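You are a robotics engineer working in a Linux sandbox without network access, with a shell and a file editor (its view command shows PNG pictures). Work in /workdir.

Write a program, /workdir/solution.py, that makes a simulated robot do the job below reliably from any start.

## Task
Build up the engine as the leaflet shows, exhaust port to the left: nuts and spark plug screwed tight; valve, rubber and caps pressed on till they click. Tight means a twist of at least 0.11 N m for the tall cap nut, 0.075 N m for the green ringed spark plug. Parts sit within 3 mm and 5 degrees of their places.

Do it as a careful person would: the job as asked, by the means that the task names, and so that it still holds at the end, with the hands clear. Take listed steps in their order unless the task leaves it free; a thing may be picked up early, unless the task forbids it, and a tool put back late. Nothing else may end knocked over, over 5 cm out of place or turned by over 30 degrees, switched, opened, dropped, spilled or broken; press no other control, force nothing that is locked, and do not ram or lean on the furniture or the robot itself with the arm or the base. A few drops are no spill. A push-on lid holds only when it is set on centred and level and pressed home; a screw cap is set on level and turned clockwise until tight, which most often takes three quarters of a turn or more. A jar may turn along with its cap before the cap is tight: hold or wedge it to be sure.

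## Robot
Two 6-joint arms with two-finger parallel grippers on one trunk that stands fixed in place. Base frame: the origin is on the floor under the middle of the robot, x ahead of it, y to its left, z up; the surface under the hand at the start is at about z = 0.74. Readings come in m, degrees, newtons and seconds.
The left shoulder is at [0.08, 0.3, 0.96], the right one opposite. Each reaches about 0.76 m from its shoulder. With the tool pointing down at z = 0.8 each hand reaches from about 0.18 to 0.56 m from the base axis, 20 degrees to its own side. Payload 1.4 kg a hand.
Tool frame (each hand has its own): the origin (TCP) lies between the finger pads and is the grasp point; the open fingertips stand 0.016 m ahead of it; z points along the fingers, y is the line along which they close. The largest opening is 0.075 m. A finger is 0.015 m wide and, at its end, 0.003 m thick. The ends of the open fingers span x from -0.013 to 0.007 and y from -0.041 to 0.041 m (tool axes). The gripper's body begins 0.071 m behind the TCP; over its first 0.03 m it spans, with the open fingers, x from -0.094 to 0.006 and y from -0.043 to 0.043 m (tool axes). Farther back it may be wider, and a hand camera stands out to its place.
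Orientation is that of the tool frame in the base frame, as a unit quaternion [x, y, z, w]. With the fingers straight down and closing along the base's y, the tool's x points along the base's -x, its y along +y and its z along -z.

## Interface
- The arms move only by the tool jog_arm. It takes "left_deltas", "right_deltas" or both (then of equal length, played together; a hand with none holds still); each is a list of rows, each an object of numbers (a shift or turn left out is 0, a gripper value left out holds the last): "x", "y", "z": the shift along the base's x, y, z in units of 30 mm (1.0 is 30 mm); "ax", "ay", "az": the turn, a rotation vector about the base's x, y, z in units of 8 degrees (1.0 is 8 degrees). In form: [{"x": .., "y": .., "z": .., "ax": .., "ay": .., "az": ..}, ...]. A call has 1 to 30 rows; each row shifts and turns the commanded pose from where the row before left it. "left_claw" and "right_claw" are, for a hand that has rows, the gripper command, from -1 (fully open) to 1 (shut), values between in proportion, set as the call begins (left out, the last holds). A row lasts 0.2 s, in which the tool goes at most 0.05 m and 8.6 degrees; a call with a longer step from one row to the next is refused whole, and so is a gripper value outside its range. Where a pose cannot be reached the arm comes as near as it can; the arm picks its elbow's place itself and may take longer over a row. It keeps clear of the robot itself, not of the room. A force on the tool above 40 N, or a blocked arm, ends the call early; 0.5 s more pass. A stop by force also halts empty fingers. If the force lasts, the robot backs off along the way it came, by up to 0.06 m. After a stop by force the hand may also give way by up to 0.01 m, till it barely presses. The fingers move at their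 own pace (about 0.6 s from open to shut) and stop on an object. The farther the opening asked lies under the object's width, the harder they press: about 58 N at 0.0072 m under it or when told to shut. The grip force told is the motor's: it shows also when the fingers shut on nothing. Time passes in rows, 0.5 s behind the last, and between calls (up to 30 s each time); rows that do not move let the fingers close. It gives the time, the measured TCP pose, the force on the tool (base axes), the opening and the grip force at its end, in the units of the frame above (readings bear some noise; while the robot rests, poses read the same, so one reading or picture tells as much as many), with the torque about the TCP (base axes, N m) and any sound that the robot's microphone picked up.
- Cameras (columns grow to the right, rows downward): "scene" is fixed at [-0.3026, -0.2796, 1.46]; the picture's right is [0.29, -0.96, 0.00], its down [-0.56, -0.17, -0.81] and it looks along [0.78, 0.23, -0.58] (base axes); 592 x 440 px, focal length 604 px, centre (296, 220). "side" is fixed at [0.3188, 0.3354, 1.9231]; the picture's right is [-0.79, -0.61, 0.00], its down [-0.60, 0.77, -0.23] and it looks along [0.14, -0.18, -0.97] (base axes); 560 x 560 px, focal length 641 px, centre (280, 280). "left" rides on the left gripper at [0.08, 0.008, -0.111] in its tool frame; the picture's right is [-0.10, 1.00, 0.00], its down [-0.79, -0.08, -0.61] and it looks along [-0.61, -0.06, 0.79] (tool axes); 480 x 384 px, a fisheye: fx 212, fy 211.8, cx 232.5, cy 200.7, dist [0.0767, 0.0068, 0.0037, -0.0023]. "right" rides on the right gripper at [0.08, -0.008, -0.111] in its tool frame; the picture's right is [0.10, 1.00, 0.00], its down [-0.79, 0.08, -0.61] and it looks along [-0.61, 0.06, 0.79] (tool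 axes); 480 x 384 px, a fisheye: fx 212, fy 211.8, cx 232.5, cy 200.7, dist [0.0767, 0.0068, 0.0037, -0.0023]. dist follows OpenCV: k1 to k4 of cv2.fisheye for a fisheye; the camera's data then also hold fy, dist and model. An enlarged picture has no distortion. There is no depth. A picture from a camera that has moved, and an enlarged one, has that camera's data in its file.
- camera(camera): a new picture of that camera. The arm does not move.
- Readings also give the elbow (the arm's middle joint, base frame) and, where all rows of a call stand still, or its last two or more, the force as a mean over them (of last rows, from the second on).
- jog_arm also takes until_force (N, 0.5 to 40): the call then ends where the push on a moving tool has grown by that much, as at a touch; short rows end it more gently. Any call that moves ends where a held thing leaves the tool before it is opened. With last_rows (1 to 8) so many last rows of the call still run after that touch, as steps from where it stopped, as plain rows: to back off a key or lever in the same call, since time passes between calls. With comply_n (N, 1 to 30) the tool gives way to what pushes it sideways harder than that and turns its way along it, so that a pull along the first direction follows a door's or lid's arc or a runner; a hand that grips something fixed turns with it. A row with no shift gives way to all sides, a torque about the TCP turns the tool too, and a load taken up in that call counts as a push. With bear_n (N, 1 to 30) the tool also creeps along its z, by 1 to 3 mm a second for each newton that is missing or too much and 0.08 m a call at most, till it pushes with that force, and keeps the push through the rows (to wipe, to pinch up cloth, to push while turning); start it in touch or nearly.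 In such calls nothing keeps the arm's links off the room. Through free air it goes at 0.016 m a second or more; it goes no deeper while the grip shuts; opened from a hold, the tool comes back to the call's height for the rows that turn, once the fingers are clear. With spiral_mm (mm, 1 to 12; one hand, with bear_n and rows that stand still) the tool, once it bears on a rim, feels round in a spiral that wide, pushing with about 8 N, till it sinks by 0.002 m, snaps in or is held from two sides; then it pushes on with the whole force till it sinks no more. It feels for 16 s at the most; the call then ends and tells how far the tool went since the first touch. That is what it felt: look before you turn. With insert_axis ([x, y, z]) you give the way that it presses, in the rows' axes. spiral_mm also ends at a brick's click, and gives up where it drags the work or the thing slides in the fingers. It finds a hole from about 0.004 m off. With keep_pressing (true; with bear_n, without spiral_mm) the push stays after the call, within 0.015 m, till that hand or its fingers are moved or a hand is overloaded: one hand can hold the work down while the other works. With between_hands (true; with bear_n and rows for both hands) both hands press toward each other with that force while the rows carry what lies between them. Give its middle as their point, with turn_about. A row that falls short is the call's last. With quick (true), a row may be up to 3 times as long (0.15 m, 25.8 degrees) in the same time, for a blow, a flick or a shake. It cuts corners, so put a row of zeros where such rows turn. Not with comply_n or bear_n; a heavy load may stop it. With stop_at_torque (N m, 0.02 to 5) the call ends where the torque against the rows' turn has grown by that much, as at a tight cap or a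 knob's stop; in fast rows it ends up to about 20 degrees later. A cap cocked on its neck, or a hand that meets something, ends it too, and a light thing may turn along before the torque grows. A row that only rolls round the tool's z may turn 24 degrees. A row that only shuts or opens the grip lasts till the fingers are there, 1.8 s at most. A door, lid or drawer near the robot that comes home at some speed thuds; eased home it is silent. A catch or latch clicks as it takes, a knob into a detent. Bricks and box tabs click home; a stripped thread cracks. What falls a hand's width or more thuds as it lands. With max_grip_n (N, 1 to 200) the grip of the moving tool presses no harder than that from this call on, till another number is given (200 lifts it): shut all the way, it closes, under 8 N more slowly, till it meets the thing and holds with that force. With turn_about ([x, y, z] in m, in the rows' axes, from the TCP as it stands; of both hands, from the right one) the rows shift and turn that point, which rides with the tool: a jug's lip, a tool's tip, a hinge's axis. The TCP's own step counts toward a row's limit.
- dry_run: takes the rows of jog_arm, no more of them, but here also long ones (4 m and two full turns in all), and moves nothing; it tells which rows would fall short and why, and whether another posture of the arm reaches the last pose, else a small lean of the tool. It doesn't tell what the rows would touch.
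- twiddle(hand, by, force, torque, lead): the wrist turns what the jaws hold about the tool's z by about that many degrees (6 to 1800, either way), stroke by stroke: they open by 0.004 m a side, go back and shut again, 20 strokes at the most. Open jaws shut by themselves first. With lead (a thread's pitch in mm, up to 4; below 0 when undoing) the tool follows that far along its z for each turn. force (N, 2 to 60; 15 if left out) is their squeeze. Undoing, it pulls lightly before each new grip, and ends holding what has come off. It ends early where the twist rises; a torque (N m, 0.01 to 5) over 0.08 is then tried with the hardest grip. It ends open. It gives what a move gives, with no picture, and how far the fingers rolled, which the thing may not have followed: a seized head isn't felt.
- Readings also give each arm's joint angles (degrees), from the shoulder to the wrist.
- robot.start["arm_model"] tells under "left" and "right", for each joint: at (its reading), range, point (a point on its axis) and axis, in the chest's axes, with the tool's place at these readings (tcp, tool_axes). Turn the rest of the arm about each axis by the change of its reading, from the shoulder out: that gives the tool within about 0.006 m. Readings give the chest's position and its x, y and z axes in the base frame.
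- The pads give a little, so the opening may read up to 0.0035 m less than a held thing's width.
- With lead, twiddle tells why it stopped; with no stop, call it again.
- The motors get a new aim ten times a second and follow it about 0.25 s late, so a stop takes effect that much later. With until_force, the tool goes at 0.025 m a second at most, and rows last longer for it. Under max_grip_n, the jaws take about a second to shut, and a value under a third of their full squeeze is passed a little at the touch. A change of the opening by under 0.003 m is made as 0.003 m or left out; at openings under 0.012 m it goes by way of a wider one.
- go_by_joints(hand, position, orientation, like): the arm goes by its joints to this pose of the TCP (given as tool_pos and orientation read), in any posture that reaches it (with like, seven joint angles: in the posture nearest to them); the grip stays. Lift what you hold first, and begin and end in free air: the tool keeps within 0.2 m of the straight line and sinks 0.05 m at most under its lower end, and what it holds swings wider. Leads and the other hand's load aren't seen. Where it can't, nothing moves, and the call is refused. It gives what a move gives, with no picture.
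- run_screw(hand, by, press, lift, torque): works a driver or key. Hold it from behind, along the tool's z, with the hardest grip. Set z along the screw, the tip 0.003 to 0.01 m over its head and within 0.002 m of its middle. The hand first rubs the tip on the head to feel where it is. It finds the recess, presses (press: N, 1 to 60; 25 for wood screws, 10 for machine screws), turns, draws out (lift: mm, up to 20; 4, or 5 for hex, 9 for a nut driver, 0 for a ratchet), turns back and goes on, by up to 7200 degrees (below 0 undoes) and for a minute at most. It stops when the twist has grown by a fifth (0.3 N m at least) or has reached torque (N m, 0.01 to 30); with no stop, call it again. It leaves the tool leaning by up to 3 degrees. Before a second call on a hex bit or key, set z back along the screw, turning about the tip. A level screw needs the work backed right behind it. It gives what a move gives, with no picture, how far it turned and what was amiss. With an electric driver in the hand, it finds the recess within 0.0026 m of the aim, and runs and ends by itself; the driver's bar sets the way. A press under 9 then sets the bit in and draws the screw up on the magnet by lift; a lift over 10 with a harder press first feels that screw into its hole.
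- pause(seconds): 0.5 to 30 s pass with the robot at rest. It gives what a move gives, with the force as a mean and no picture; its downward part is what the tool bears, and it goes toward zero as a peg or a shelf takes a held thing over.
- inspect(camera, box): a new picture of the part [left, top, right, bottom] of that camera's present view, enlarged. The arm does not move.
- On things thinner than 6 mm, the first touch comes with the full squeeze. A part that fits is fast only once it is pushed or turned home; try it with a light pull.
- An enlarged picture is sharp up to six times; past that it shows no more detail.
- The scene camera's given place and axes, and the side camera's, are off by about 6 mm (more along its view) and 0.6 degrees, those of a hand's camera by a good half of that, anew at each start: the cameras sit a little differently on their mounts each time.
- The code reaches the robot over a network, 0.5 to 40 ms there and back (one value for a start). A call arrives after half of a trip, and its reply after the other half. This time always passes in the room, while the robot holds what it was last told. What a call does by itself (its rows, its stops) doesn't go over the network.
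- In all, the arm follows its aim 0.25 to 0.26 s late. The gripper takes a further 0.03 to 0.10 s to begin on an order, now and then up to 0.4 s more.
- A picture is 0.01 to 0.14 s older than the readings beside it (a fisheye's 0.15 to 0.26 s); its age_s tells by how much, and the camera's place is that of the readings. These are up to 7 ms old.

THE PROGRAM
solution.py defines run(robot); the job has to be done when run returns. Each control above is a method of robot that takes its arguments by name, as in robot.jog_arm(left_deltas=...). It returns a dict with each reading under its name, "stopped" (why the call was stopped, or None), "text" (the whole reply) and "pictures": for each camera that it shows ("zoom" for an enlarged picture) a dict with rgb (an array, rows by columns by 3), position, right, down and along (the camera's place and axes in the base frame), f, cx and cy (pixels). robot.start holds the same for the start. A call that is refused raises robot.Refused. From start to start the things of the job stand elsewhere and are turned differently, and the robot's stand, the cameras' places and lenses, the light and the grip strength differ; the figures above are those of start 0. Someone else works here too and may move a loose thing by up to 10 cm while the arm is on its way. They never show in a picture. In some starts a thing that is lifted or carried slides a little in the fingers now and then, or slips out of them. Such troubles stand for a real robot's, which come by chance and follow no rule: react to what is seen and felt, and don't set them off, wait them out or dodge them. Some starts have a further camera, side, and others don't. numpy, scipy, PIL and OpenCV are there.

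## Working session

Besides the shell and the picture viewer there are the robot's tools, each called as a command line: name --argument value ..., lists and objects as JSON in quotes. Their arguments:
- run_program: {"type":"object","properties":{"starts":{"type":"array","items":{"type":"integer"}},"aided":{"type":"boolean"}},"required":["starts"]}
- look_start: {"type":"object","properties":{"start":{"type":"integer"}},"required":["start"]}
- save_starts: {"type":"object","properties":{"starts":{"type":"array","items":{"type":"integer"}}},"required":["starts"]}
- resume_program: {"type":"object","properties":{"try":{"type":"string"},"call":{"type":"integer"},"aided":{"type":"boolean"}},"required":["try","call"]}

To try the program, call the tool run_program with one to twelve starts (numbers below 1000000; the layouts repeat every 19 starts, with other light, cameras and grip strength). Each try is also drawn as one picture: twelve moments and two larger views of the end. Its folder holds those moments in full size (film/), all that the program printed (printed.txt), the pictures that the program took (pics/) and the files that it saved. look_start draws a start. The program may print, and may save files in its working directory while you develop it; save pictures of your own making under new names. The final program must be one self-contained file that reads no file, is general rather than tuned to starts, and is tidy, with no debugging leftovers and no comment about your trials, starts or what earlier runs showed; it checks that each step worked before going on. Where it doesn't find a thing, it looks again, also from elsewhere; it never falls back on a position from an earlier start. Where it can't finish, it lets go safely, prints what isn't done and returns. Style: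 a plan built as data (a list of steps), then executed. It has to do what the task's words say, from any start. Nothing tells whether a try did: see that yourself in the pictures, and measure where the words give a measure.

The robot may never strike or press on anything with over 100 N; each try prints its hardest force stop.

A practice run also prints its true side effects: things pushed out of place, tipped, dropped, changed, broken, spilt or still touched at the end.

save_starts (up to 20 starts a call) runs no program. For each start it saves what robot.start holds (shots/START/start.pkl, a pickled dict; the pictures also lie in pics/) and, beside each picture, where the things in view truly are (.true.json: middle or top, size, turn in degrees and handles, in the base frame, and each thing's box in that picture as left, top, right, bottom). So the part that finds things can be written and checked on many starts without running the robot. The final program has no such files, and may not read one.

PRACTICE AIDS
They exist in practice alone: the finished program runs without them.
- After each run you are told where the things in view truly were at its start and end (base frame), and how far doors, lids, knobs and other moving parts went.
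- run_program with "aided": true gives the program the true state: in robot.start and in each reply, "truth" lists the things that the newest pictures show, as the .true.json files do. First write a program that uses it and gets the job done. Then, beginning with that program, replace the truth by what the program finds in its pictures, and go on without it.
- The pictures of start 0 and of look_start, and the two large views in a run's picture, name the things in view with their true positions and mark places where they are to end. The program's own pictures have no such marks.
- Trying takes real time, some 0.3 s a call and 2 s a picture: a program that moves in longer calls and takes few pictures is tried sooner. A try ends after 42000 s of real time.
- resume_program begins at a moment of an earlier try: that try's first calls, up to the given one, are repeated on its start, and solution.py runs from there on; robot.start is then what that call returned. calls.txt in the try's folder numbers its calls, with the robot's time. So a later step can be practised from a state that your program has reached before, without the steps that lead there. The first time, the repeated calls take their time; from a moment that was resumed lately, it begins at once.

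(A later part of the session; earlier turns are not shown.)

```bash
cd /workdir; cat src/c_vision.py; cat dev/snaps.py; cat dev/seg.sh; cat dev/t75.py
```

```text
# ---------------------------------------------------------------- fitting shapes to pictures

class Frame:
    """A pose within a parent frame, with what is known of it before a fit."""

    fuzz = 0.05  # by how many pixels its outline may seem too large or too small

    def __init__(self, T, parent=None, shape=None):
        self.T, self.parent, self.shape = T.copy(), parent, shape
        self.prior, self.info, self.spread = self.T, np.zeros((6, 6)), np.zeros((6, 6))

    def world(self):
        return self.T if self.parent is None else self.parent.world() @ self.T

    def chain(self):
        return [self] + ([] if self.parent is None else self.parent.chain())

    def doubt(self, shift, turn_by, axes=None):
        """Take the pose as known to these standard deviations, along its own axes or the given ones."""
        sigma = np.r_[np.broadcast_to(shift, 3), np.broadcast_to(turn_by, 3)]
        R = np.eye(3) if axes is None else axes.T @ self.world()[:3, :3]
        both = np.kron(np.eye(2), R)
        self.prior, self.info = self.T.copy(), both.T @ np.diag(sigma ** -2.0) @ both
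        return self


class View:
    """A pinhole picture, taken from a frame whose axes are right, down and along."""

    def __init__(self, picture, frame):
        self.rgb, self.frame = picture["rgb"], frame
        self.f, self.centre = float(picture["f"]), np.array([picture["cx"], picture["cy"]]) - 0.5
        self.size = np.array(self.rgb.shape[1::-1])
        self.maps, self.covers = {}, []

    @property
    @functools.lru_cache(maxsize=6)
    def soft(self):
        return cv2.GaussianBlur(self.rgb.astype(np.float32), (0, 0), 0.7)

    def eye(self):
        return self.frame.world()[:3, 3]

    def project(self, points):
        p = apply(inv(self.frame.world()), points)
        return p[..., :2] / np.maximum(p[..., 2:], 1e-3) * self.f + self.centre

    def inside(self, pixels, border=3):
        return np.all((pixels >= border) & (pixels < self.size - 1 - border), axis=-1)

    def ray(self, pixels):
        flat = (np.asarray(pixels, float) - self.centre) / self.f
        return unit(np.concatenate([flat, np.ones_like(flat[..., :1])], -1)) @ self.frame.world()[:3, :3].T

    def on_level(self, pixels, z):
        ray = self.ray(pixels)
        return self.eye() + ray * (z - self.eye()[2]) / np.minimum(ray[..., 2:], -1e-3)

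    def pixel_size(self, point):
        return float(apply(inv(self.frame.world()), point)[2]) / self.f

    def normals(self, points, along):
        """Pixels of edge points, the normals there, and how squarely each edge is seen."""
        pixels = self.project(points)
        step = self.project(points + along * 1e-4) - pixels
        square = np.linalg.norm(np.cross(unit(points - self.eye()), along), axis=1)
        return pixels, unit(step) @ np.array([[0.0, 1], [-1, 0]]), square

    def steps(self, pixels, normals, reach):
        """The offsets and strengths of colour steps along each normal."""
        offsets = np.arange(-reach - 2, reach + 3, dtype=np.float32)
        profile = 0
        for side in (-1.2, 0, 1.2):
            centre = pixels + side * normals[:, ::-1] * [1, -1]
            grid = (centre[:, None] + offsets[None, :, None] * normals[:, None]).astype(np.float32)
            profile = profile + cv2.remap(self.soft, grid, None, cv2.INTER_LINEAR,
                                          borderMode=cv2.BORDER_REPLICATE) / 3
        change = np.linalg.norm(profile[:, 2:] - profile[:, :-2], axis=2)
        before, peak, after = change[:, :-2], change[:, 1:-1], change[:, 2:]
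        is_peak = (peak > before) & (peak >= after)
        exact = offsets[2:-2] + 0.5 * (after - before) / np.maximum(2 * peak - before - after, 1e-3) * is_peak
        contrast = np.maximum(peak - 2.5, 0) / (profile[:, 2:-2].mean(2) + 40)
        strength = is_peak * contrast / (contrast + 0.06)
        best = np.argsort(-strength, axis=1)[:, :6]
        return np.take_along_axis(exact, best, 1), np.take_along_axis(strength, best, 1)

    def edge_maps(self, shrink):
        """How strongly an edge of each of eight directions lies at or next to each pixel."""
        if shrink not in self.maps:
            small = cv2.resize(self.soft, None, fx=1 / shrink, fy=1 / shrink, interpolation=cv2.INTER_AREA)
            gx, gy = (cv2.Sobel(small, cv2.CV_32F, k, 1 - k) / 4 for k in (1, 0))
            xx, xy, yy = (np.einsum("ijk,ijk->ij", a, b) for a, b in ((gx, gx), (gx, gy), (gy, gy)))
            contrast = np.maximum(np.sqrt(xx + yy) - 3, 0) / (small.mean(2) + 40)
            strength = contrast / (contrast + 0.1) / (xx + yy + 1e-3) ** 3
            maps = []
            for c, s in polygon(1.0, 16)[:8].astype(np.float32):
                response = strength * (c * c * xx + 2 * c * s * xy + s * s * yy) ** 3
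                maps.append(cv2.GaussianBlur(response, (0, 0), 0.7))
            self.maps[shrink] = maps
        return self.maps[shrink]


def unhidden(eye, points, covers, owner=None):
    """Which of the points the covering bodies leave in sight."""
    seen = np.ones(len(points), bool)
    for body in covers:
        if not seen.any():
            break
        back = inv(body.world())
        grow = -0.25 * MM if body is owner else getattr(body, "halo", -0.25 * MM)
        seen[seen] = ~body.shape.hides(apply(back, eye), apply(back, points[seen]), grow)
    return seen


def past_balls(eye, points, balls):
    """Which of the points these balls (rows of x, y, z and radius) leave in sight."""
    rays, ways = unit(points - eye)[:, None], balls[:, :3] - eye
    along = np.maximum(np.sum(rays * ways, -1, keepdims=True), 0)
    return np.all(np.linalg.norm(ways - along * rays, axis=-1) > 1.3 * balls[:, 3], axis=1)


def visible(view, body, covers, most, border=4):
    """The edge points of a body that a view shows: their numbers, points and directions in its frame."""
    T = body.world()
    points, along, exists = body.shape.outline(apply(inv(T), view.eye()))
    pixels, _, square = view.normals(apply(T, points), along @ T[:3, :3].T)
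    keep = np.flatnonzero(exists & view.inside(pixels, border) & (square > 0.3))
    keep = keep[thinned(len(keep), 3 * most)]
    covers = [body] + [c for c in dict.fromkeys(view.covers + list(covers)) if c is not body]
    keep = keep[unhidden(view.eye(), apply(T, points[keep]), covers, body)]
    keep = keep[thinned(len(keep), most)]
    return keep, points[keep], along[keep]


def thinned(count, most):
    return np.sort(np.argsort(np.arange(count) * 0.618034 % 1)[:most])


class Trace:
    """The edges of one body in one view, with the colour steps found near them."""

    def __init__(self, view, body, covers, reach, most):
        self.view, self.body = view, body
        self.numbers, self.points, along = visible(view, body, covers, most)
        T = body.world()
        self.pixels, self.normals, _ = view.normals(apply(T, self.points), along @ T[:3, :3].T)
        self.offsets = self.strengths = np.zeros((0, 1))
        self.swell, self.outward, self.reach = 0.0, np.zeros(0), 4
        if len(self.points):
            grain = view.pixel_size(apply(T, self.points.mean(0)))
            self.reach = int(np.clip(reach / max(grain, 1e-5), 4, 36))
            self.offsets, self.strengths = view.steps(self.pixels, self.normals, self.reach)
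            spokes = self.pixels - self.pixels.mean(0)
            self.outward = np.sum(spokes * self.normals, 1) / (np.linalg.norm(spokes, axis=1).mean() + 1)

    def match(self, sigma):
        """The distance from each edge point to its likeliest step, and the belief in that step."""
        moved = np.sum((self.view.project(apply(self.body.world(), self.points)) - self.pixels) * self.normals, 1)
        errors = self.offsets - (moved + self.swell * self.outward)[:, None]
        belief = self.strengths * np.exp(-0.5 * (errors / sigma) ** 2)
        best = belief.argmax(1)[:, None]
        return np.take_along_axis(errors, best, 1)[:, 0], np.take_along_axis(belief, best, 1)[:, 0]

    def pull(self):
        """The world points, and how a shift of each moves its pixel along the normal."""
        world = apply(self.body.world(), self.points)
        camera = self.view.frame.world()
        p = apply(inv(camera), world)
        slope = np.c_[self.normals, -np.sum(self.normals * p[:, :2], 1) / p[:, 2]] * self.view.f / p[:, 2:]
        return world, slope @ camera[:3, :3].T

    def jacobian(self, free):
        world, slope = self.pull()
        J = np.zeros((len(world), 6 * len(free)))
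        for k, frame in enumerate(free):
            sign = (frame in self.body.chain()) - (frame in self.view.frame.chain())
            if sign:
                T = frame.world()
                J[:, 6 * k:6 * k + 6] = sign * np.c_[slope @ T[:3, :3], np.cross(world - T[:3, 3], slope) @ T[:3, :3]]
        return J


def fit(pairs, free, covers=(), reach=2.5 * MM, most=350):
    """Move the free frames till each (view, body) pair's edges lie on colour steps.

    Gives for each pair the share of its edge points that found a step, and how many there were."""
    size = 6 * len(free)
    for span, finest, shares in ((reach, 1.6, np.linspace(1, 0, 6)), (0, 0.8, (0.6, 0.4, 0.2, 0, 0))):
        traces = [Trace(view, body, covers, span, most) for view, body in pairs]
        for share in shares:
            total = np.diag(np.r_[np.zeros(size), [trace.body.fuzz ** -2 for trace in traces]])
            push = -total @ np.r_[np.zeros(size), [trace.swell for trace in traces]]
            for trace, column in zip(traces, np.eye(len(traces))):
                if len(trace.points):
                    sigma = finest * (0.6 * trace.reach / finest) ** share
                    errors, belief = trace.match(sigma)
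                    weight = belief / (belief + 0.25) / max(sigma, 1.0) ** 2 / (1 + len(errors) / 150)
                    J = np.hstack([trace.jacobian(free), np.outer(trace.outward, column)])
                    total += J.T @ (J * weight[:, None])
                    push += J.T @ (weight * errors)
            for k, frame in enumerate(free):
                own = slice(6 * k, 6 * k + 6)
                total[own, own] += frame.info
                push[own] -= frame.info @ between(frame.prior, frame.T)
            step = np.linalg.solve(total, push)
            for k, frame in enumerate(free):
                frame.T = nudge(frame.T, step[6 * k:6 * k + 6])
            for trace, change in zip(traces, step[size:]):
                trace.swell += change
    spread = np.linalg.inv(total)
    for k, frame in enumerate(free):
        frame.spread = spread[6 * k:6 * k + 6, 6 * k:6 * k + 6]
    return [(float(np.mean(np.minimum(t.match(1.2)[1] / 0.5, 1))) if len(t.points) else 0.0, len(t.points))
            for t in traces]


def overall(results):
    """The match of all the pairs of a fit together."""
    return sum(match * edges for match, edges in results) / (sum(edges for _, edges in results) + 1)


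def gather(layers, pixels, reach):
    """The mean of each pixel's layer round that pixel, for every shift up to reach."""
    total = np.zeros((2 * reach + 1,) * 2, np.float32)
    for layer, (u, v) in zip(layers, np.round(pixels).astype(int).tolist()):
        top, left = max(v - reach, 0), max(u - reach, 0)
        patch = layer[top:max(v + reach + 1, 0), left:max(u + reach + 1, 0)]
        top, left = top - v + reach, left - u + reach
        total[top:top + patch.shape[0], left:left + patch.shape[1]] += patch
    return total / max(len(pixels), 1)


def edge_scores(view, pixels, normals, shrink, reach):
    maps = view.edge_maps(shrink)
    direction = np.round(np.arctan2(normals[:, 1], normals[:, 0]) * 8 / math.pi).astype(int) % 8
    return gather([maps[d] for d in direction], (pixels + 0.5) / shrink - 0.5, reach)


def best_shift(scores, shrink):
    v, u = np.unravel_index(scores.argmax(), scores.shape)
    return float(scores[v, u]), (np.array([u, v]) - len(scores) // 2) * float(shrink)


def guesses(view, body, covers, motions, reach, shrink, keep=1, most=160):
    """Try world motions of a body, each with every small shift in the picture.

    Gives the best ones: the score, the motion, and the turn about the eye that makes the shift."""
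    found, T = [], body.world()
    _, points, along = visible(view, body, covers, most, border=-reach * shrink // 2)
    if len(points) < 8:
        return [(0.0, np.eye(4), np.eye(4))]
    for motion in motions:
        world = apply(motion @ T, points)
        pixels, normals, _ = view.normals(world, along @ (motion @ T)[:3, :3].T)
        score, shift = best_shift(edge_scores(view, pixels, normals, shrink, reach), shrink)
        middle = pixels.mean(0)
        found.append((score, motion, about(view.eye(), swing(view.ray(middle), view.ray(middle + shift)))))
    return sorted(found, key=lambda item: -item[0])[:keep]


def refind(view, body, covers, motions, slack, shift, turn_by, axes):
    """Fit a body that may be off by some slack, or by one of the motions. Gives its match and its edge count.

    Shift and turn_by are the doubts along the axes."""
    start, centre, results = body.T.copy(), body.centre(), []
    pixels = slack / view.pixel_size(centre)
    shrink = max(2, round(pixels / 20))
    for _, motion, glance in guesses(view, body, covers, motions, max(round(pixels / shrink), 2), shrink, keep=2):
        ray, way = unit(apply(glance @ motion, centre) - view.eye()), centre - view.eye()
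        far = np.sum((way @ axes) * (ray @ axes) / np.square(shift)) / np.sum(np.square(ray @ axes / shift))
        body.T = start
        move_frame(body, shifted(motion, view.eye() + far * ray - apply(motion, centre)))
        fit([(view, body)], [body.doubt(shift, turn_by, axes)], covers, reach=2 * MM + body.shape.radius / 20)
        results.append((fit([(view, body)], [body], covers, MM)[0], body.T.copy()))
    result, body.T = max(results, key=lambda item: item[0][0])
    return result


def move_frame(frame, motion):
    """Move a frame by a motion given in base axes."""
    frame.T = frame.T @ inv(frame.world()) @ motion @ frame.world()


"""offline access to snapshots: for s in Snaps(run).of('line_up'): e,a,k=s.load(); e.line_up(*a,**k)"""
import glob,pickle,io,zlib,sys,os
for _f in sorted(glob.glob('/workdir/src/[a-z]*_*.py')): exec(compile(open(_f).read(),_f,'exec'))
OFFLINE=True
exec(open('/workdir/dev/harness.py').read())
sys.path.insert(0,"/workdir/dev")
SHOWN=[]
def show(view,bodies,name='',covers=()):
    im=(255*(view.rgb[...,::-1]/255.)**(1/1.3)).astype(np.uint8).copy()
    for k,b in enumerate(bodies):
        n,p,a=visible(view,b,covers,300,border=0)
        for u,v in view.project(apply(b.world(),p)): cv2.circle(im,(int(round(u*4)),int(round(v*4))),3,[(0,255,0),(255,255,0),(255,0,255),(0,255,255)][k%4],-1,cv2.LINE_AA,2)
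    cv2.putText(im,f'{ROBOT.n} {name}',(4,14),0,.5,(0,255,255),1);SHOWN.append(im)
def sheet(cols=4,scale=.8,ims=None):
    ims=[cv2.resize(i,(int(480*scale),)*2,interpolation=cv2.INTER_AREA) for i in (SHOWN if ims is None else ims)];ims+=[ims[0]*0]*(-len(ims)%cols)
    cv2.imwrite('/tmp/a.png',np.vstack([np.hstack(ims[k:k+cols]) for k in range(0,len(ims),cols)]))
def record(*a): pass
def checkpoint(*a): pass
def _all(path):
    out=[]
    with open(path,'rb') as f:
        while 1:
            try: out.append(pickle.load(f))
            except EOFError: return out
class Played:
    class Refused(Exception): pass
    def __init__(s,run,n): s.run,s.n=run,n
    def __getattr__(s,k):
        def call(**a):
            s.n+=1;kind,r=s.run.replies[s.n]
            if kind!=k: raise StopIteration(f'{s.n}: {kind} was called, not {k}')
            r=dict(r)
            if k=='inspect': r['pictures']={'zoom':{**r['pictures']['zoom'],'rgb':s.run.picture(s.n)}}
            return r
        return call
class Run:
    def __init__(s,name):
        s.dir=sorted(glob.glob(f'/workdir/runs/{name}' if '_' in str(name) else f'/workdir/runs/{name}_*'))[0];s.name=os.path.basename(s.dir)
        s.replies={n:(k,r) for n,k,r in _all(s.dir+'/replies.pkl')};s.snaps=_all(s.dir+'/snaps.pkl');s.shapes=[]
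        for d in _all(s.dir+'/shapes.pkl'): o=Shape.__new__(Shape);o.__dict__.update(d);s.shapes.append(o)
    def picture(s,n):
        if not hasattr(s,'files'):
            f=sorted(glob.glob(s.dir+'/pics/*_zoom.png'),key=lambda f:int(os.path.basename(f).split('_')[0]));ns=[k for k in sorted(s.replies) if s.replies[k][0]=='inspect']
            s.files=dict(zip(ns[::-1],f[::-1]))
        return cv2.imread(s.files[n])[...,::-1].copy()
    def of(s,*tags): return [x for x in s.snaps if x[0] in tags]
    def at(s,n,tag=None): return [x for x in s.snaps if x[1]<n and tag in (None,x[0])][-1]
    def load(s,x):
        global ROBOT
        ROBOT=Played(s,x[1]);names=_named();names['ROBOT']=ROBOT
        class U(pickle.Unpickler):
            def persistent_load(u,k): return (np.zeros(k[1],np.uint8) if k[0]=='blank' else s.shapes[k[1]]) if isinstance(k,tuple) else names[k]
        e,(a,k)=U(io.BytesIO(zlib.decompress(x[3]))).load()
        if 'upgrade' in globals(): upgrade(e)
        return e,a,k
    def redo(s,x):
        e,a,k=s.load(x);return e,a,getattr(e,x[0])(*a,**k)
seg () 
{ 
    awk -v a=$2 -v b=$3 '{n=$1+0; if($1=="CK")n=$3; if(n>0)c=n} c>=a&&c<=b' ${RUN:-069}_start$1/log.txt | grep -v "step\|settle" | cut -c1-170
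}
exec(open('snaps.py').read())
import re
for d in sorted(glob.glob(f'/workdir/runs/{sys.argv[1]}_*')):
    if 'out of reach' not in open(d+'/replies.txt').read(): continue
    R=Run(os.path.basename(d));rep=R.replies
    for n,(k,r) in rep.items():
        m=re.search(r'(left|right) hand out of reach.*\(row (\d+): (.*?);',r['text'])
        if m:
            s=m[1];e=R.load(R.at(n))[0];a=[a for a in e.arms if a.side==s][0];q=a.linkage.angles(r[s+'_joint angles'],np.array(r[s+'_tool_pos']));op=r[s+'_opening']
            tr=e.room.trunk.shape;N=len(PALM_BALLS);out=[]
            for T in (a.linkage.links(q)[2],a.linkage.true(q)[2]):
                B=carried(T,hand_balls(op));out.append(np.array([(tr.distance(b[:,:3])-b[:,3]).min() for b in [B[:-N],B[-N:-11],B[-11:-6],B[-6:]]]).round(3)*1000)
            L=a.limb_balls(q);own=(np.linalg.norm(B[:,None,:3]-L[:5,:3],axis=2)-B[:,None,3]-L[:5,3]).min()
            print(d[-7:],n,s,'told',out[0],'true',out[1],'limbs',round((tr.distance(L[6:,:3])-L[6:,3]).min()*1000),'own',round(own*1000),'clear',round(a.clearance(q[None],op)*1000))
```

```bash
cd /workdir/runs; . ../dev/seg.sh; seg 23 590 700; echo ------; seg 33 480 580
```

```text
592 lock left [0.92] [-0.01 -0.28  0.29  0.19 -0.02 -0.05]
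592 line up [  0.92 262.  ] marks [0.95 0.93] [-0.04  0.06  0.09] [0. 0. 0.] part [-0.1   0.04  0.18 -0.02 -0.02  0.01]
592 off [-0.09 -0.65] height 3.77 [-0.05 -0.44  0.23]
593   sink 10.77 short 0.26
595 lock left [0.95] [-0.31 -0.11 -0.05 -0.17 -0.07  0.01]
595 line up [  0.92 235.  ] marks [0.95 0.95] [ 0.06  0.01 -0.04] [0. 0. 0.] part [ 0.06 -0.01 -0.14  0.    0.01 -0.08]
595 lowered [-0.31  1.08 -6.71  0.34  0.76 -0.21]
598 lock left [0.92] [ 1.    0.71 -0.11  0.18 -0.15  0.31]
598 line up [  0.52 225.  ] marks [0.94 0.92] [0.03 0.03 0.05] [0. 0. 0.] part [ 0.06 -0.31  1.34  0.36  0.68 -0.24]
599 lock left [0.91] [ 0.2  -0.19 -0.01 -0.05 -0.04 -0.02]
600 load base gasket 0.80 234 [ 3.62  1.57  0.66 -1.42  0.32 -1.05] opening 15.40
602 lock left [0.93] [-0.09  0.01 -0.02 -0.02 -0.06  0.05]
602 line up [  0.78 231.  ] marks [0.96 0.93] [0.03 0.04 0.05] [0. 0. 0.] part [-0.09  0.26  0.14 -0.35 -0.03 -0.21]
602 off [-1.11 -3.48] height 2.91 [-0.85 -1.08 -2.28]
605 lock left [0.92] [-0.18  0.14  0.01  0.1   0.08 -0.12]
605 line up [  0.79 236.  ] marks [0.96 0.92] [0.01 0.07 0.05] [0. 0. 0.] part [ 0.04  0.03  0.07 -0.25  0.12 -0.21]
605 off [-0.02 -1.3 ] height 0.95 [-1.24 -0.81 -0.6 ]
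608 lock left [0.92] [-0.53 -0.77  0.07 -0.03 -0.03 -0.11]
608 line up [  0.8 234. ] marks [0.95 0.93] [ 0.04  0.   -0.05] [0. 0. 0.] part [-0.7  -0.17  1.05 -0.36 -0.67 -0.62]
608 off [-0.27 -0.5 ] height 6.00 [-0.66  0.01 -0.46]
611 lock left [0.92] [ 0.07  0.06 -0.05  0.03 -0.03 -0.03]
611 line up [  0.93 239.  ] marks [0.95 0.93] [-0.02 -0.    0.05] [0. 0. 0.] part [-0.71 -0.87  0.14  1.91 -0.81  1.13]
611 off [0.06 0.45] height 6.33 [0.16 0.21 1.75]
614 lock left [0.92] [ 0.29  0.14  0.05  0.04 -0.04  0.21]
614 line up [  0.94 236.  ] marks [0.95 0.92] [-0.01  0.05  0.05] [0. 0. 0.] part [ 0.29 -0.27 -0.5   0.34  0.    0.23]
614 off [ 0.89 -0.34] height 6.29 [ 0.47 -0.17  1.34]
617 lock left [0.93] [-0.06 -0.55  0.22 -0.07 -0.01 -0.06]
617 line up [  0.93 234.  ] marks [0.96 0.93] [-0.02  0.06  0.04] [0. 0. 0.] part [ 0.16 -0.07 -0.29  0.1  -0.01  0.06]
617 off [ 1.06 -0.62] height 6.59 [ 0.85 -0.36  0.84]
620 lock left [0.92] [ 0.11  0.18 -0.07  0.07 -0.05  0.11]
620 line up [  0.95 237.  ] marks [0.96 0.92] [-0.02  0.03  0.04] [0. 0. 0.] part [ 0.08 -0.05 -0.12 -0.02  0.03 -0.03]
620 off [0.04 0.33] height 8.11 [ 1.08 -0.14  0.79]
CK call 623 t 697 cpu 82 placed base gasket
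624 lock left [0.93] [-1.48 -1.06 -0.22  0.02  0.07 -0.16]
625 locate base gasket [0.99 0.74 0.38 0.39 0.64 0.5 ] [-0.9   0.79  0.01  0.11 -0.05 -0.15]
625 standing 0.07 False
CK call 625 t 697 cpu 83 done 6 base gasket
625 room nut 0.47 0.47
625 room nut 0.59 0.59
625 room nut 0.59 0.59
625 room nut 0.07 0.07
625 room washer 0.66 0.66
625 room washer 0.64 0.64
625 room washer 0.67 0.67
625 room washer 0.58 0.58
625 room plug 0.37 0.37
625 room plug cap 0.10 0.10
632 port [ -5.11 -26.84   0.   -13.02]
632 port [ 16.44 -26.84   0.   -65.35]
636 port [ 24.88 -50.09   4.05 -90.47]
640 port [  68.13  -74.13    4.05 -117.86]
640 look at barrel [(array([-2.47, -1.17,  0.04, -0.22,  0.07, -0.31]), 1.21)]
640 plan barrel 6.34 [('left', 'hold 44 lean 60', 'skew 0', 45, [-0.16, -0.02, 0.0], 1.0), ('left', 'hold 72 lean 48', 'skew 0', 43, [0.0, 0.0, 0.08], 1.0)]
644 level [ 1.33 -0.73  1.95 -0.09 -0.07  0.11]
645 examine barrel 0.87 [ 0.19 -0.73  0.9   0.1   0.07  0.16]
647 examine barrel 0.82 [ 0.19 -0.12  0.09 -0.08 -0.19  0.02]
649 examine barrel 0.74 [ 0.03 -0.52 -0.54 -0.12  0.   -0.54]
654 grip 30.40 of 30.61 56.10 [ 1.14  1.15  0.12 -0.9   0.21 -0.77]
barrel: the left arm was stopped: stopped in row 12 (left hand): the arm was blocked; the commanded pose is now the measured one
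CK call 655 t 774 cpu 126 trouble
barrel: the left arm was stopped: stopped in row 8 (left hand): the arm was blocked; the commanded pose is now the measured one
CK call 659 t 781 cpu 126 trouble
barrel: the left arm was stopped: stopped in row 6 (left hand): the arm was blocked; the commanded pose is now the measured one
CK call 662 t 785 cpu 126 trouble
FAILED [(6, 'barrel')]
666 load barrel 0.46 300 [-2.54 -1.88 -0.78 -0.87 -5.25  0.29] opening 25.00
667 load barrel 0.59 350 [ -5.72  -1.36  12.21  -0.74 -13.22   0.35] opening 25.00
669 load barrel 0.56 350 [-1.38 -0.88 -6.31  0.45  4.61  0.18] opening 25.00
670 load barrel 0.62 350 [ 8.5  -0.25  1.37  0.19  7.33 -0.2 ] opening 25.00
672 load barrel 0.53 350 [ -9.39   1.24   6.64   0.25 -13.07   0.02] opening 25.00
673 load barrel 0.48 335 [12.16  0.46  2.44 -0.68  5.26 -1.12] opening 25.00
674 level [-1.97 -2.38 -2.87  0.11  0.3   0.01]
Traceback (most recent call last):
  File "solution.py", line 3533, in run
    try: script(ROBOT,STATE)
         ~~~~~~^^^^^^^^^^^^^
  File "solution.py", line 3596, in script
    e.recover()
    ~~~~~~~~~^^
  File "solution.py", line 2802, in recover
    self.put_down(arm)
    ~~~~~~~~~~~~~^^^^^
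  File "solution.py", line 3557, in g
    return f(self,*a,**k)
  File "solution.py", line 2782, in put_down
  File "solution.py", line 1342, in glide
    raise Trouble(f"the {self.side} arm cannot reach")
<run_path>.Trouble: the left arm cannot reach
CK call 674 t 793 cpu 127 crash
------
480 grip 29.60 of 29.35 55.00 [-1.01  0.14 -0.62  0.47  0.08  0.23]
482 load barrel 0.92 350 [ 0.37  0.39  1.32 -0.41 -0.12  0.02] opening 29.40
485 load barrel 0.42 350 [-0.87  2.54 11.   -2.06 -9.95  0.43] opening 25.40
486 load barrel 0.44 350 [-11.7    7.62  23.69  -0.2  -29.83  -0.76] opening 25.40
488 watched True
489 lock left [0.62 0.6  0.92] [-2.38 -2.14 -3.    0.19  0.53 -0.26]
490 lock right [0.94] [-0.   -0.56 -1.07  0.04 -0.16  0.03]
491 load barrel 0.39 350 [-1.11  4.6   8.94 -1.41 -5.97  0.53] opening 25.30
492 load barrel 0.43 350 [ -9.13   7.28  23.23  -0.99 -24.15  -1.92] opening 25.30
494 triangulate [0.36 0.33 0.35 0.36 0.37 0.38] [ 0. -0. -0.  0. -0.  0.]
498 lock left [0.92] [ 1.01  1.3  -0.73  0.19 -0.    0.37]
498 line up [  0.34   0.45 350.   350.  ] marks [0.94 0.85 0.92] [ 0.25 -0.38 -0.05] [0.04 0.09 0.08] part [ 0.59 -0.05 -1.36  0.16  0.01 -0.01]
499 lock left [0.93] [-0.17  0.46 -0.08 -0.12 -0.06  0.02]
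500 lock right [0.91] [-0.28 -0.13  0.64 -0.09  0.06  0.01]
501 load barrel 0.43 350 [ -1.1    3.49  11.22  -3.67 -10.28  -0.24] opening 25.20
502 load barrel 0.44 350 [ -9.19   5.88  22.77   0.4  -22.74  -0.97] opening 25.20
504 triangulate [0.38 0.37 0.4  0.37 0.38 0.36] [ 0.  0.  0.  0.  0. -0.]
507 lock left [0.92] [0.02 0.11 0.08 0.04 0.02 0.05]
507 line up [  0.35   0.44 350.   350.  ] marks [0.94 0.86 0.93] [ 0.19 -0.34  0.03] [ 0.09  0.15 -0.07] part [ 0.78 -0.17 -0.69  0.37  0.04  0.42]
507 off [-1.16  1.17] height 15.08 [-0.38  0.45  0.84]
511 lock left [0.92] [-0.12 -0.12  0.57 -0.27 -0.12 -0.22]
511 line up [  0.34   0.42 350.   350.  ] marks [0.95 0.86 0.92] [ 0.15 -0.29  0.15] [ 0.12  0.25 -0.13] part [ 0.81 -0.03 -0.81 -0.27  0.32 -0.39]
512 lock left [0.93] [-0.28  0.48 -0.11 -0.17 -0.1   0.05]
513 lock right [0.9] [-0.09 -0.2  -0.02  0.02 -0.04  0.02]
514 load barrel 0.42 350 [ -3.34   3.37  11.15  -3.55 -10.51  -0.15] opening 25.20
515 load barrel 0.41 350 [-16.08   6.62  20.11  -0.53 -31.42  -1.27] opening 25.20
517 triangulate [0.37 0.37 0.38 0.39 0.4  0.39] [-0.  0. -0.  0.  0. -0.]
520 lock left [0.92] [ 0.01  0.03 -0.   -0.02 -0.   -0.  ]
520 line up [  0.36   0.42 350.   350.  ] marks [0.95 0.86 0.92] [ 0.29 -0.47  0.11] [ 0.11  0.29 -0.06] part [ 0.39 -0.33 -0.59 -0.41  0.22 -0.26]
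520 off [ 0.42 -0.04] height 14.85 [-0.64 -0.03 -0.11]
524 lock left [0.93] [ 0.17  0.87  0.01 -0.1  -0.07  0.11]
524 line up [  0.38   0.42 350.   350.  ] marks [0.95 0.86 0.92] [ 0.18 -0.27  0.17] [ 0.24  0.38 -0.19] part [ 0.57 -0.17 -0.27  0.08  0.29 -0.47]
525 lock left [0.92] [-0.19  0.36 -0.06 -0.12 -0.07  0.03]
526 lock right [0.9] [-0.06  0.09  0.01 -0.   -0.02 -0.  ]
527 load barrel 0.41 350 [-4.22  5.39 13.66 -0.41 -9.77  0.39] opening 25.20
528 load barrel 0.43 350 [-15.94   7.13  22.13   0.31 -30.17  -0.55] opening 25.20
530 triangulate [0.39 0.37 0.38 0.37 0.37 0.37] [-0.  0. -0. -0. -0.  0.]
533 lock left [0.93] [-0.02  0.04 -0.06 -0.03 -0.01  0.  ]
533 line up [  0.36   0.42 350.   350.  ] marks [0.95 0.87 0.91] [ 0.21 -0.42  0.14] [ 0.18  0.3  -0.1 ] part [-0.02 -0.07  0.06 -0.13  0.01 -0.  ]
barrel: the barrel cannot be made out over its seat
CK call 533 t 590 cpu 114 trouble
barrel: the left arm was stopped: stopped in row 25 (left hand): the arm was blocked; the commanded pose is now the measured one
CK call 536 t 602 cpu 114 trouble
540 load barrel 0.38 350 [-11.42   2.69   5.81  -3.03 -11.27   0.39] opening 25.20
541 load barrel 0.38 350 [-13.05   4.34  20.5   -2.71 -24.16   0.01] opening 25.20
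542 level [0. 0. 0. 0. 0. 0.]
544 put down False [11.68  3.19 15.93  0.35 -2.88  0.11]
554 port [  9.28 -40.33 -17.29   0.  ]
554 port [  9.28 -88.55 -74.95   0.  ]
557 port [  54.4  -146.7   -87.31   -7.54]
557 look at barrel [(array([29.42,  4.42, -1.2 ,  0.63,  3.27,  0.39]), 1.15)]
557 plan barrel 1.05 [('left', 'hold 74 lean 60', 'skew 0', 45, [0.0, -0.0, 0.08], 1.0)]
561 level [0. 0. 0. 0. 0. 0.]
562 examine barrel 0.92 [-0.52  1.07  0.22  0.02  0.16 -0.11]
564 examine barrel 0.90 [ 0.4  -0.37  0.23  0.01 -0.06 -0.13]
566 examine barrel 0.88 [-0.24 -0.73  0.21 -0.17 -0.07  0.05]
572 grip 31.20 of 30.61 55.10 [ 0.21 -0.65 -1.23 -0.12 -0.27  0.21]
barrel: the left arm was stopped: stopped in row 12 (left hand): the arm was blocked; the commanded pose is now the measured one
CK call 573 t 656 cpu 116 trouble
FAILED [(2, 'rubber'), (6, 'barrel')]
Traceback (most recent call last):
  File "solution.py", line 3533, in run
    try: script(ROBOT,STATE)
         ~~~~~~^^^^^^^^^^^^^
  File "solution.py", line 3596, in script
    e.recover()
    ~~~~~~~~~^^
  File "solution.py", line 2802, in recover
    self.put_down(arm)
    ~~~~~~~~~~~~~^^^^^
  File "solution.py", line 3557, in g
    return f(self,*a,**k)
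  File "solution.py", line 2776, in put_down
    arm.travel(arm.postures(shifted(T, 0.025 * Z) @ inv(hold))[0], rest=3)
    ~~~~~~~~~~^^^^^^^^^^^^^^^^^^^^^^^^^^^^^^^^^^^^^^^^^^^^^^^^^^^^^^^^^^^^
  File "solution.py", line 1297, in travel
    self.follow(self.divided(self.route(goal), speed, 8 * DEG)[1:], rest, free=True)
    ~~~~~~~~~~~^^^^^^^^^^^^^^^^^^^^^^^^^^^^^^^^^^^^^^^^^^^^^^^^^^^^^^^^^^^^^^^^^^^^^
  File "solution.py", line 1286, in follow
    raise Trouble(f"the {self.side} arm was stopped: {trouble}")
<run_path>.Trouble: the left arm was stopped: stopped in row 7 (left hand): the arm was blocked; the commanded pose is now the measured one
CK call 576 t 661 cpu 116 crash
```

```bash
cd /workdir/runs; for d in 066_start* 069_start*; do echo "== $d"; grep -E "plan barrel|load barrel|barrel:|done 7|^[0-9]+ grip (2[5-9]|3[0-3])" $d/log.txt | awk '/plan barrel/{p=1} p' | head -9 | cut -c1-150; done 2>/dev/null | head -190
```

```text
== 066_start0
503 plan barrel 0.61 [('left', 'hold 27 lean 48', 'skew 0', 43, [0.0, -0.0, 0.08], 1.0)]
517 grip 29.10 of 28.67 58.10 [ 1.36  0.2  -0.54 -0.16 -1.18 -0.08]
519 load barrel 0.34 [-3.46  3.34 -2.55  2.7  -4.62 -0.01] opening 27.70
520 load barrel 0.42 [-13.58  -0.51  16.91   2.89 -22.18   1.08] opening 27.70
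522 load barrel 0.39 [ -2.53   1.98   4.07   2.83 -12.03   1.06] opening 27.70
523 load barrel 0.38 [ -3.74   2.53   5.86   3.02 -12.42   1.16] opening 27.70
544 plan barrel 0.74 [('left', 'hold 29 lean 60', 'skew 0', 45, [0.0, -0.0, 0.08], 1.0)]
557 grip 30.20 of 30.61 58.50 [-0.18  0.24  0.21  0.75 -0.3   0.56]
559 load barrel 0.90 [-0.78  0.57  0.78  0.13 -0.37  0.31] opening 30.20
== 066_start1
954 plan barrel 0.21 [('right', 'hold 23 lean 24', 'skew 0', 42, [-0.0, 0.0, 0.08], 1.0)]
967 grip 27.40 of 27.95 54.80 [ 0.05 -0.16  1.    0.25 -0.09 -0.85]
969 load barrel 0.92 [-0.36  0.05  0.08  0.14  0.01  0.06] opening 27.40
971 load barrel 0.95 [-0.08  0.03  0.17  0.03 -0.02  0.02] opening 27.40
975 load barrel 0.95 [-0.01  0.02  0.02  0.01 -0.01  0.03] opening 27.40
1017 load barrel 0.95 [ 0.17 -0.16 -0.63  0.01 -0.03  0.01] opening 27.40
1052 load barrel 0.95 [ 2.21  0.67 -4.78 -0.32  0.31  0.15] opening 27.40
1058 load barrel 0.94 [ 0.46 -0.44 -1.87 -0.04 -0.06  0.  ] opening 27.40
1064 load barrel 0.93 [ 0.18 -0.28 -0.86  0.1  -0.04  0.04] opening 27.40
== 066_start10
621 plan barrel 0.43 [('left', 'hold 70 lean 36', 'skew 0', 42, [0.0, 0.0, 0.08], 1.0)]
633 grip 28.00 of 28.06 52.90 [-0.14 -0.31  0.26  2.14 -0.09  0.41]
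635 load barrel 0.97 [-0.84 -0.53 -0.5   0.37  0.17 -0.62] opening 28.00
637 load barrel 0.93 [-0.04 -0.05  0.18  0.03  0.02  0.04] opening 28.00
641 load barrel 0.93 [-0.02  0.04  0.11 -0.03  0.01  0.03] opening 28.00
CK call 689 t 691 cpu 102 done 7 barrel
1488 grip 25.20 of 26.00 36.80 [ 0.82 -1.45  1.25 -0.68  0.25  0.23]
1750 grip 25.20 of 26.00 37.00 [-2.83  0.54  2.62  0.95  0.45 -0.53]
== 066_start12
535 plan barrel 0.29 [('left', 'hold 23 lean 24', 'skew 0', 42, [0.0, 0.0, 0.08], 1.0)]
547 grip 27.60 of 27.95 54.70 [ 0.03  0.14 -0.26 -0.09 -0.51 -1.64]
549 load barrel 0.94 [-0.64 -0.07  0.13  0.07 -0.08 -0.2 ] opening 27.60
551 load barrel 0.89 [ 0.01  0.03  0.07 -0.02 -0.   -0.02] opening 27.60
555 load barrel 0.89 [-0.01  0.04  0.05 -0.03  0.01 -0.03] opening 27.60
668 load barrel 0.95 [ 0.27 -0.39 -1.12  0.21 -0.08  0.04] opening 27.60
CK call 737 t 732 cpu 114 done 7 barrel
== 066_start13
553 plan barrel 0.61 [('left', 'hold 115 lean 36', 'skew 0', 42, [0.0, -0.0, 0.08], 1.0)]
barrel: the barrel is not where it was
566 plan barrel 1.09 [('left', 'hold 44 lean 60', 'skew 0', 45, [-0.0, -0.0, 0.08], 1.0)]
579 grip 30.60 of 30.61 58.30 [-0.54  0.56 -0.28 -0.3   0.36 -0.27]
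581 load barrel 0.76 [-0.82  0.33  0.95 -0.41 -0.43  0.15] opening 30.30
583 load barrel 0.82 [-0.17 -0.03  0.   -0.01 -0.22  0.  ] opening 30.30
587 load barrel 0.81 [-0.01  0.07  0.1  -0.12 -0.   -0.02] opening 30.30
CK call 704 t 699 cpu 106 done 7 barrel
2082 grip 25.20 of 26.00 34.50 [ 4.61 -3.56  8.11 -0.72 -0.54  0.58]
== 066_start16
971 plan barrel 3.23 [('left', 'hold 97 lean 18', 'skew 0', 42, [-0.18, 0.02, 0.0], 1.0), ('left', 'hold 69 lean 30', 'skew 0', 42, [-0.0, 0.0, 0.08],
985 grip 27.80 of 28.04 57.10 [ 0.21  0.35 -0.89 -0.2  -0.13  0.37]
987 load barrel 0.99 [ 0.08  0.01 -0.53  0.32  0.04  1.3 ] opening 27.80
989 load barrel 0.99 [ 0.07  0.04 -0.1  -0.01  0.02  0.  ] opening 27.80
1013 plan barrel 0.47 [('left', 'hold 69 lean 30', 'skew 0', 42, [-0.0, -0.0, 0.08], 1.0)]
1026 grip 27.70 of 27.96 57.00 [ 0.09  0.35 -1.06 -0.53 -0.32  0.25]
1028 load barrel 0.97 [ 0.19  0.06 -0.56 -0.14  0.1  -0.06] opening 27.70
1030 load barrel 0.93 [ 0.08  0.09 -0.1  -0.06 -0.01  0.  ] opening 27.70
1034 load barrel 0.93 [ 0.01  0.04 -0.02 -0.02 -0.02  0.02] opening 27.70
== 066_start2
1051 plan barrel 0.41 [('right', 'hold 24 lean 30', 'skew 0', 42, [0.0, 0.0, 0.08], 1.0)]
1062 grip 27.60 of 27.96 53.90 [ 0.11  0.32 -0.57  0.41  0.58  0.02]
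1064 load barrel 0.91 [-0.39  0.17 -0.3  -1.05 -0.31 -1.95] opening 27.60
1066 load barrel 0.92 [ 0.02  0.03  0.07 -0.02 -0.   -0.04] opening 27.60
1070 load barrel 0.93 [-0.06 -0.05  0.06  0.05 -0.01 -0.01] opening 27.60
1095 load barrel 0.95 [ 0.18 -0.11 -0.48 -0.06 -0.01 -0.03] opening 27.60
1109 load barrel 0.95 [-0.09  0.11  0.25 -0.05  0.   -0.03] opening 27.60
1115 load barrel 0.69 [-0.98 -0.44  3.63  0.14 -1.15  0.06] opening 27.60
1116 load barrel 0.71 [-1.2  -0.34  4.12  0.16 -1.19  0.06] opening 27.60
== 066_start3
1078 plan barrel 7.02 [('left', 'hold 12 lean 48', 'skew 0', 43, [-0.18, -0.02, 0.0], 1.0), ('right', 'hold 88 lean 54', 'skew 0', 43, [0.35, 0.27, 0.
1090 grip 28.30 of 28.67 56.00 [-0.05  0.34  1.04  0.47 -0.02  0.42]
1092 load barrel 0.91 [-1.3   0.26  1.61 -0.75 -0.66 -0.54] opening 28.30
1094 load barrel 0.96 [-0.08 -0.01  0.28 -0.08 -0.02  0.01] opening 28.30
1110 plan barrel 3.67 [('right', 'hold 88 lean 54', 'skew 0', 43, [0.35, 0.27, 0.0], 1.0), ('right', 'hold 99 lean 30', 'skew 0', 42, [-0.0, 0.0, 0.08
1125 grip 30.10 of 29.35 55.50 [ 0.93 -0.77 -0.45 -0.42 -0.9  -0.79]
1127 load barrel 0.33 [ -8.1   -3.56   9.92  -0.15 -11.84   0.55] opening 25.00
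1128 load barrel 0.37 [-14.33  -2.19  11.71   1.42 -18.41   0.02] opening 25.00
1131 load barrel 0.30 [ -8.91  -3.52   9.81   0.   -12.61   0.51] opening 25.00
== 066_start5
601 plan barrel 0.78 [('left', 'hold 74 lean 60', 'skew 0', 45, [0.0, 0.0, 0.08], 1.0)]
613 grip 29.90 of 30.61 57.60 [-0.07  0.12  1.01  1.17 -0.38 -0.6 ]
615 load barrel 0.90 [-0.56 -0.12  1.5  -0.14 -0.1   0.1 ] opening 29.90
617 load barrel 0.85 [-0.1   0.14  0.44 -0.32 -0.11 -0.09] opening 29.90
621 load barrel 0.84 [-0.08  0.04  0.18 -0.04 -0.23  0.04] opening 29.90
630 load barrel 0.87 [ 6.09  1.43  9.29 -1.7   0.74  2.67] opening 24.90
790 load barrel 0.65 [ 0.57  0.04  6.78  0.27 -6.22  0.6 ] opening 24.90
791 load barrel 0.70 [ 0.38 -0.84  7.57  1.33 -6.21  0.76] opening 24.90
797 load barrel 0.67 [ 0.38 -0.5   2.63  0.79  0.77  0.08] opening 24.90
== 066_start7
433 plan barrel 4.81 [('left', 'hold 119 lean 60', 'skew 0', 45, [-0.15, 0.0, 0.0], 1.0), ('left', 'hold 72 lean 48', 'skew 0', 43, [-0.0, 0.0, 0.08],
445 grip 30.00 of 30.61 54.10 [-0.62  0.05  0.34  0.04  0.21  0.01]
447 load barrel 0.47 [ -8.71  -0.23   7.22   1.19 -13.18  -0.24] opening 28.80
448 load barrel 0.54 [-10.71   1.01   8.41   0.95 -14.6   -0.44] opening 28.80
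450 load barrel 0.39 [ -5.9    3.09   0.52   1.02 -10.77  -1.46] opening 25.00
451 load barrel 0.50 [ -8.82   0.1   10.94  -0.14 -18.7   -1.6 ] opening 25.00
467 plan barrel 0.57 [('left', 'hold 72 lean 48', 'skew 0', 43, [-0.0, 0.0, 0.08], 1.0)]
478 grip 29.20 of 28.67 54.20 [ 0.18 -0.66  0.03  0.08 -0.04 -0.48]
480 load barrel 0.93 [-2.36  0.24 -1.27  0.8  -0.58  0.68] opening 29.20
== 066_start8
537 plan barrel 0.95 [('left', 'hold 73 lean 54', 'skew 0', 43, [0.0, 0.0, 0.08], 1.0)]
551 grip 30.20 of 29.35 53.10 [-0.44 -0.34 -1.21 -1.29 -0.02 -0.26]
553 load barrel 0.46 [ 1.64 -3.94 -4.65 -0.74  0.52 -0.61] opening 28.20
554 load barrel 0.43 [-0.45 -4.51 -2.72  0.36 -0.86  0.38] opening 28.20
556 load barrel 0.40 [ -1.99  -2.55   3.83  -2.08 -11.65  -2.12] opening 28.20
557 load barrel 0.54 [-28.28  -2.68   0.61  -2.04 -30.59  -3.3 ] opening 28.20
578 plan barrel 0.77 [('left', 'hold 73 lean 54', 'skew 0', 43, [0.0, 0.0, 0.08], 1.0)]
592 grip 29.60 of 29.35 52.70 [-1.35  0.2  -1.12 -0.24  0.93  0.42]
594 load barrel 0.85 [ 0.09 -0.11 -0.53 -0.01  0.12 -0.35] opening 29.60
== 066_start9
519 plan barrel 3.50 [('left', 'hold 83 lean 24', 'skew 0', 42, [-0.24, -0.0, 0.0], 1.0), ('right', 'hold 72 lean 48', 'skew 0', 43, [0.0, -0.0, 0.08]
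532 grip 27.50 of 27.95 51.80 [ 0.45 -0.37  0.69  0.06 -0.54 -0.11]
barrel: the left arm was stopped: stopped in row 9 (left hand): the held thing left the tool; the commanded pose is now the measured one
556 plan barrel 3.64 [('left', 'hold 52 lean 18', 'skew 0', 42, [-0.24, -0.02, 0.0], 1.0), ('right', 'hold 102 lean 48', 'skew 0', 43, [-0.0, -0.0, 0.
570 grip 27.50 of 28.04 52.30 [-0.17  0.44  0.56 -0.46 -0.15 -0.86]
572 load barrel 0.95 [-0.    0.11 -0.53 -0.05 -0.02 -0.03] opening 27.50
574 load barrel 0.94 [ 0.08  0.05 -0.09 -0.03  0.03  0.01] opening 27.50
598 plan barrel 0.83 [('right', 'hold 102 lean 48', 'skew 0', 43, [-0.0, -0.0, 0.08], 1.0)]
613 grip 28.50 of 28.67 51.80 [ 0.62 -0.12  1.99  0.69  0.09 -1.  ]
== 069_start20
569 plan barrel 0.21 [('right', 'hold 23 lean 24', 'skew 0', 42, [-0.0, 0.0, 0.08], 1.0)]
582 grip 27.20 of 27.95 54.60 [ 0.29  0.67  0.54  0.04 -0.45 -0.26]
584 load barrel 0.96 350 [-0.28  0.2   0.03 -0.44 -0.   -0.84] opening 27.20
587 load barrel 0.97 350 [-0.03  0.03  0.09  0.   -0.01  0.  ] opening 27.20
592 load barrel 0.96 350 [ 0.01  0.01  0.03 -0.01 -0.01 -0.01] opening 27.20
CK call 654 t 737 cpu 113 done 7 barrel
== 069_start21
548 plan barrel 0.53 [('right', 'hold 25 lean 36', 'skew 0', 42, [-0.0, 0.0, 0.08], 1.0)]
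560 grip 27.80 of 28.06 54.00 [-0.52  0.04  0.3   0.01 -0.03 -0.02]
562 load barrel 0.91 350 [-0.01  0.12  0.11 -0.29  0.07 -0.2 ] opening 27.80
565 load barrel 0.83 350 [-1.46 -0.36  2.02  0.39 -2.08 -0.18] opening 27.50
570 load barrel 0.91 350 [-0.3  -0.14  0.47  0.15 -0.1   0.03] opening 27.50
CK call 643 t 678 cpu 124 done 7 barrel
1188 grip 25.40 of 26.00 32.30 [ 0.2  -0.45  0.28  1.25  0.73 -0.95]
1793 grip 25.40 of 26.00 32.10 [ 0.45  0.38  0.88 -0.2  -0.34  0.43]
== 069_start22
535 plan barrel 7.32 [('left', 'hold 86 lean 42', 'skew 0', 42, [-0.17, -0.03, 0.0], 1.0), ('right', 'hold 88 lean 54', 'skew 0', 43, [0.36, 0.27, 0.0
550 grip 28.10 of 28.28 56.20 [ 0.29  0.09  0.6  -0.27 -0.04  0.07]
552 load barrel 0.91 350 [-1.24  0.74  1.1   0.22 -0.47  1.24] opening 27.80
555 load barrel 0.92 350 [-0.25  0.05  0.43 -0.03 -0.25 -0.05] opening 27.80
580 plan barrel 3.61 [('right', 'hold 88 lean 54', 'skew 0', 43, [0.36, 0.27, 0.0], 1.0), ('right', 'hold 99 lean 30', 'skew 0', 42, [-0.0, 0.0, 0.08]
593 grip 29.60 of 29.35 56.40 [-0.26  0.14  0.16  0.45 -0.28 -0.6 ]
barrel: the right arm was stopped: stopped in row 9 (right hand): the held thing left the tool; the commanded pose is now the measured one
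617 plan barrel 4.75 [('right', 'hold 88 lean 54', 'skew 0', 43, [0.36, 0.27, 0.0], 1.0), ('right', 'hold 99 lean 30', 'skew 0', 42, [-0.0, 0.0, 0.08]
632 grip 30.00 of 29.35 55.80 [ 0.18  0.88 -0.44 -0.19  0.02  0.39]
== 069_start23
640 plan barrel 6.34 [('left', 'hold 44 lean 60', 'skew 0', 45, [-0.16, -0.02, 0.0], 1.0), ('left', 'hold 72 lean 48', 'skew 0', 43, [0.0, 0.0, 0.08],
654 grip 30.40 of 30.61 56.10 [ 1.14  1.15  0.12 -0.9   0.21 -0.77]
barrel: the left arm was stopped: stopped in row 12 (left hand): the arm was blocked; the commanded pose is now the measured one
barrel: the left arm was stopped: stopped in row 8 (left hand): the arm was blocked; the commanded pose is now the measured one
barrel: the left arm was stopped: stopped in row 6 (left hand): the arm was blocked; the commanded pose is now the measured one
666 load barrel 0.46 300 [-2.54 -1.88 -0.78 -0.87 -5.25  0.29] opening 25.00
667 load barrel 0.59 350 [ -5.72  -1.36  12.21  -0.74 -13.22   0.35] opening 25.00
669 load barrel 0.56 350 [-1.38 -0.88 -6.31  0.45  4.61  0.18] opening 25.00
670 load barrel 0.62 350 [ 8.5  -0.25  1.37  0.19  7.33 -0.2 ] opening 25.00
== 069_start24
799 plan barrel 0.81 [('left', 'hold 74 lean 60', 'skew 0', 45, [-0.0, 0.0, 0.08], 1.0)]
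814 grip 30.10 of 30.61 57.40 [-0.26  0.98  0.76 -0.15  0.4  -0.4 ]
816 load barrel 0.47 307 [-7.28 -2.5  -1.26 -0.22 -7.34 -0.  ] opening 24.80
817 load barrel 0.57 350 [-12.72  -1.21   8.06  -1.4  -20.23  -0.08] opening 24.80
820 load barrel 0.53 350 [ 1.94  0.16  0.81 -0.16  1.78 -0.06] opening 24.80
821 load barrel 0.60 350 [20.53 -1.15 -2.22  0.85 14.48 -0.64] opening 24.80
823 load barrel 0.60 350 [ 0.59 -0.11 -0.61  0.01  0.31  0.45] opening 24.80
824 load barrel 0.61 350 [ 0.85  0.25 -0.67 -0.46  0.65  0.12] opening 24.80
838 plan barrel 0.71 [('left', 'hold 29 lean 60', 'skew 0', 45, [0.0, -0.0, 0.08], 1.0)]
== 069_start25
537 plan barrel 0.83 [('right', 'hold 98 lean 24', 'skew 0', 42, [0.0, 0.0, 0.08], 1.0)]
550 grip 27.70 of 27.95 56.60 [-0.34 -0.74 -0.34 -0.07 -0.4  -1.08]
552 load barrel 0.99 350 [-1.09 -0.09 -1.55  0.44 -0.43  1.07] opening 27.70
556 load barrel 0.87 350 [ 0.07  0.18 -0.22 -0.12 -0.03  0.01] opening 27.70
561 load barrel 0.86 350 [ 0.02  0.09 -0.15 -0.06 -0.02 -0.02] opening 27.70
CK call 610 t 738 cpu 130 done 7 barrel
1499 grip 25.30 of 26.00 35.00 [-0.03 -0.19  0.31  0.04 -0.28 -0.07]
== 069_start28
544 plan barrel 3.51 [('left', 'hold 83 lean 24', 'skew 0', 42, [-0.24, -0.0, -0.0], 1.0), ('right', 'hold 72 lean 48', 'skew 0', 43, [0.0, 0.0, 0.08]
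559 grip 27.10 of 27.95 52.10 [ 0.7  -0.82  3.73 -0.18 -0.74  0.79]
561 load barrel 0.89 350 [-0.43  0.25 -0.2   0.29 -0.04  0.19] opening 26.90
564 load barrel 0.94 350 [-1.54 -0.48  1.12  0.47 -1.46 -0.06] opening 26.90
581 plan barrel 0.66 [('right', 'hold 72 lean 48', 'skew 0', 43, [0.0, -0.0, 0.08], 1.0)]
595 grip 28.80 of 28.67 52.30 [ 0.75 -0.45  0.03 -0.12  0.13 -0.43]
597 load barrel 0.41 350 [-5.54 -2.93 -0.37 -1.79 -5.83 -0.56] opening 27.30
598 load barrel 0.40 350 [-19.37  -0.99   7.96  -2.67 -23.89  -0.23] opening 27.30
602 load barrel 0.38 350 [ -5.78  -1.74   7.25  -2.52 -14.02  -1.14] opening 27.30
== 069_start30
500 plan barrel 4.05 [('right', 'hold 89 lean 60', 'skew 0', 45, [0.34, 0.27, 0.0], 1.0), ('right', 'hold 99 lean 30', 'skew 0', 42, [0.0, 0.0, 0.08],
514 grip 30.40 of 30.61 55.10 [-0.    0.8   0.26 -0.23 -1.49 -0.82]
516 load barrel 0.91 330 [-0.92  0.19  1.2   1.12 -0.11  0.68] opening 30.40
barrel: the right arm was stopped: stopped in row 30 (right hand): the arm was blocked; the commanded pose is now the measured one
525 load barrel 0.34 350 [ -0.48  -4.25  14.59   1.54 -10.29   0.18] opening 25.80
526 load barrel 0.39 350 [ 0.01 -5.65 16.47  3.8  -9.37 -0.11] opening 25.80
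551 plan barrel 0.74 [('right', 'hold 54 lean 30', 'skew 0', 42, [0.0, -0.0, 0.08], 1.0)]
564 grip 27.50 of 27.96 54.80 [-0.04 -0.17  0.19 -0.35  0.05  0.05]
```

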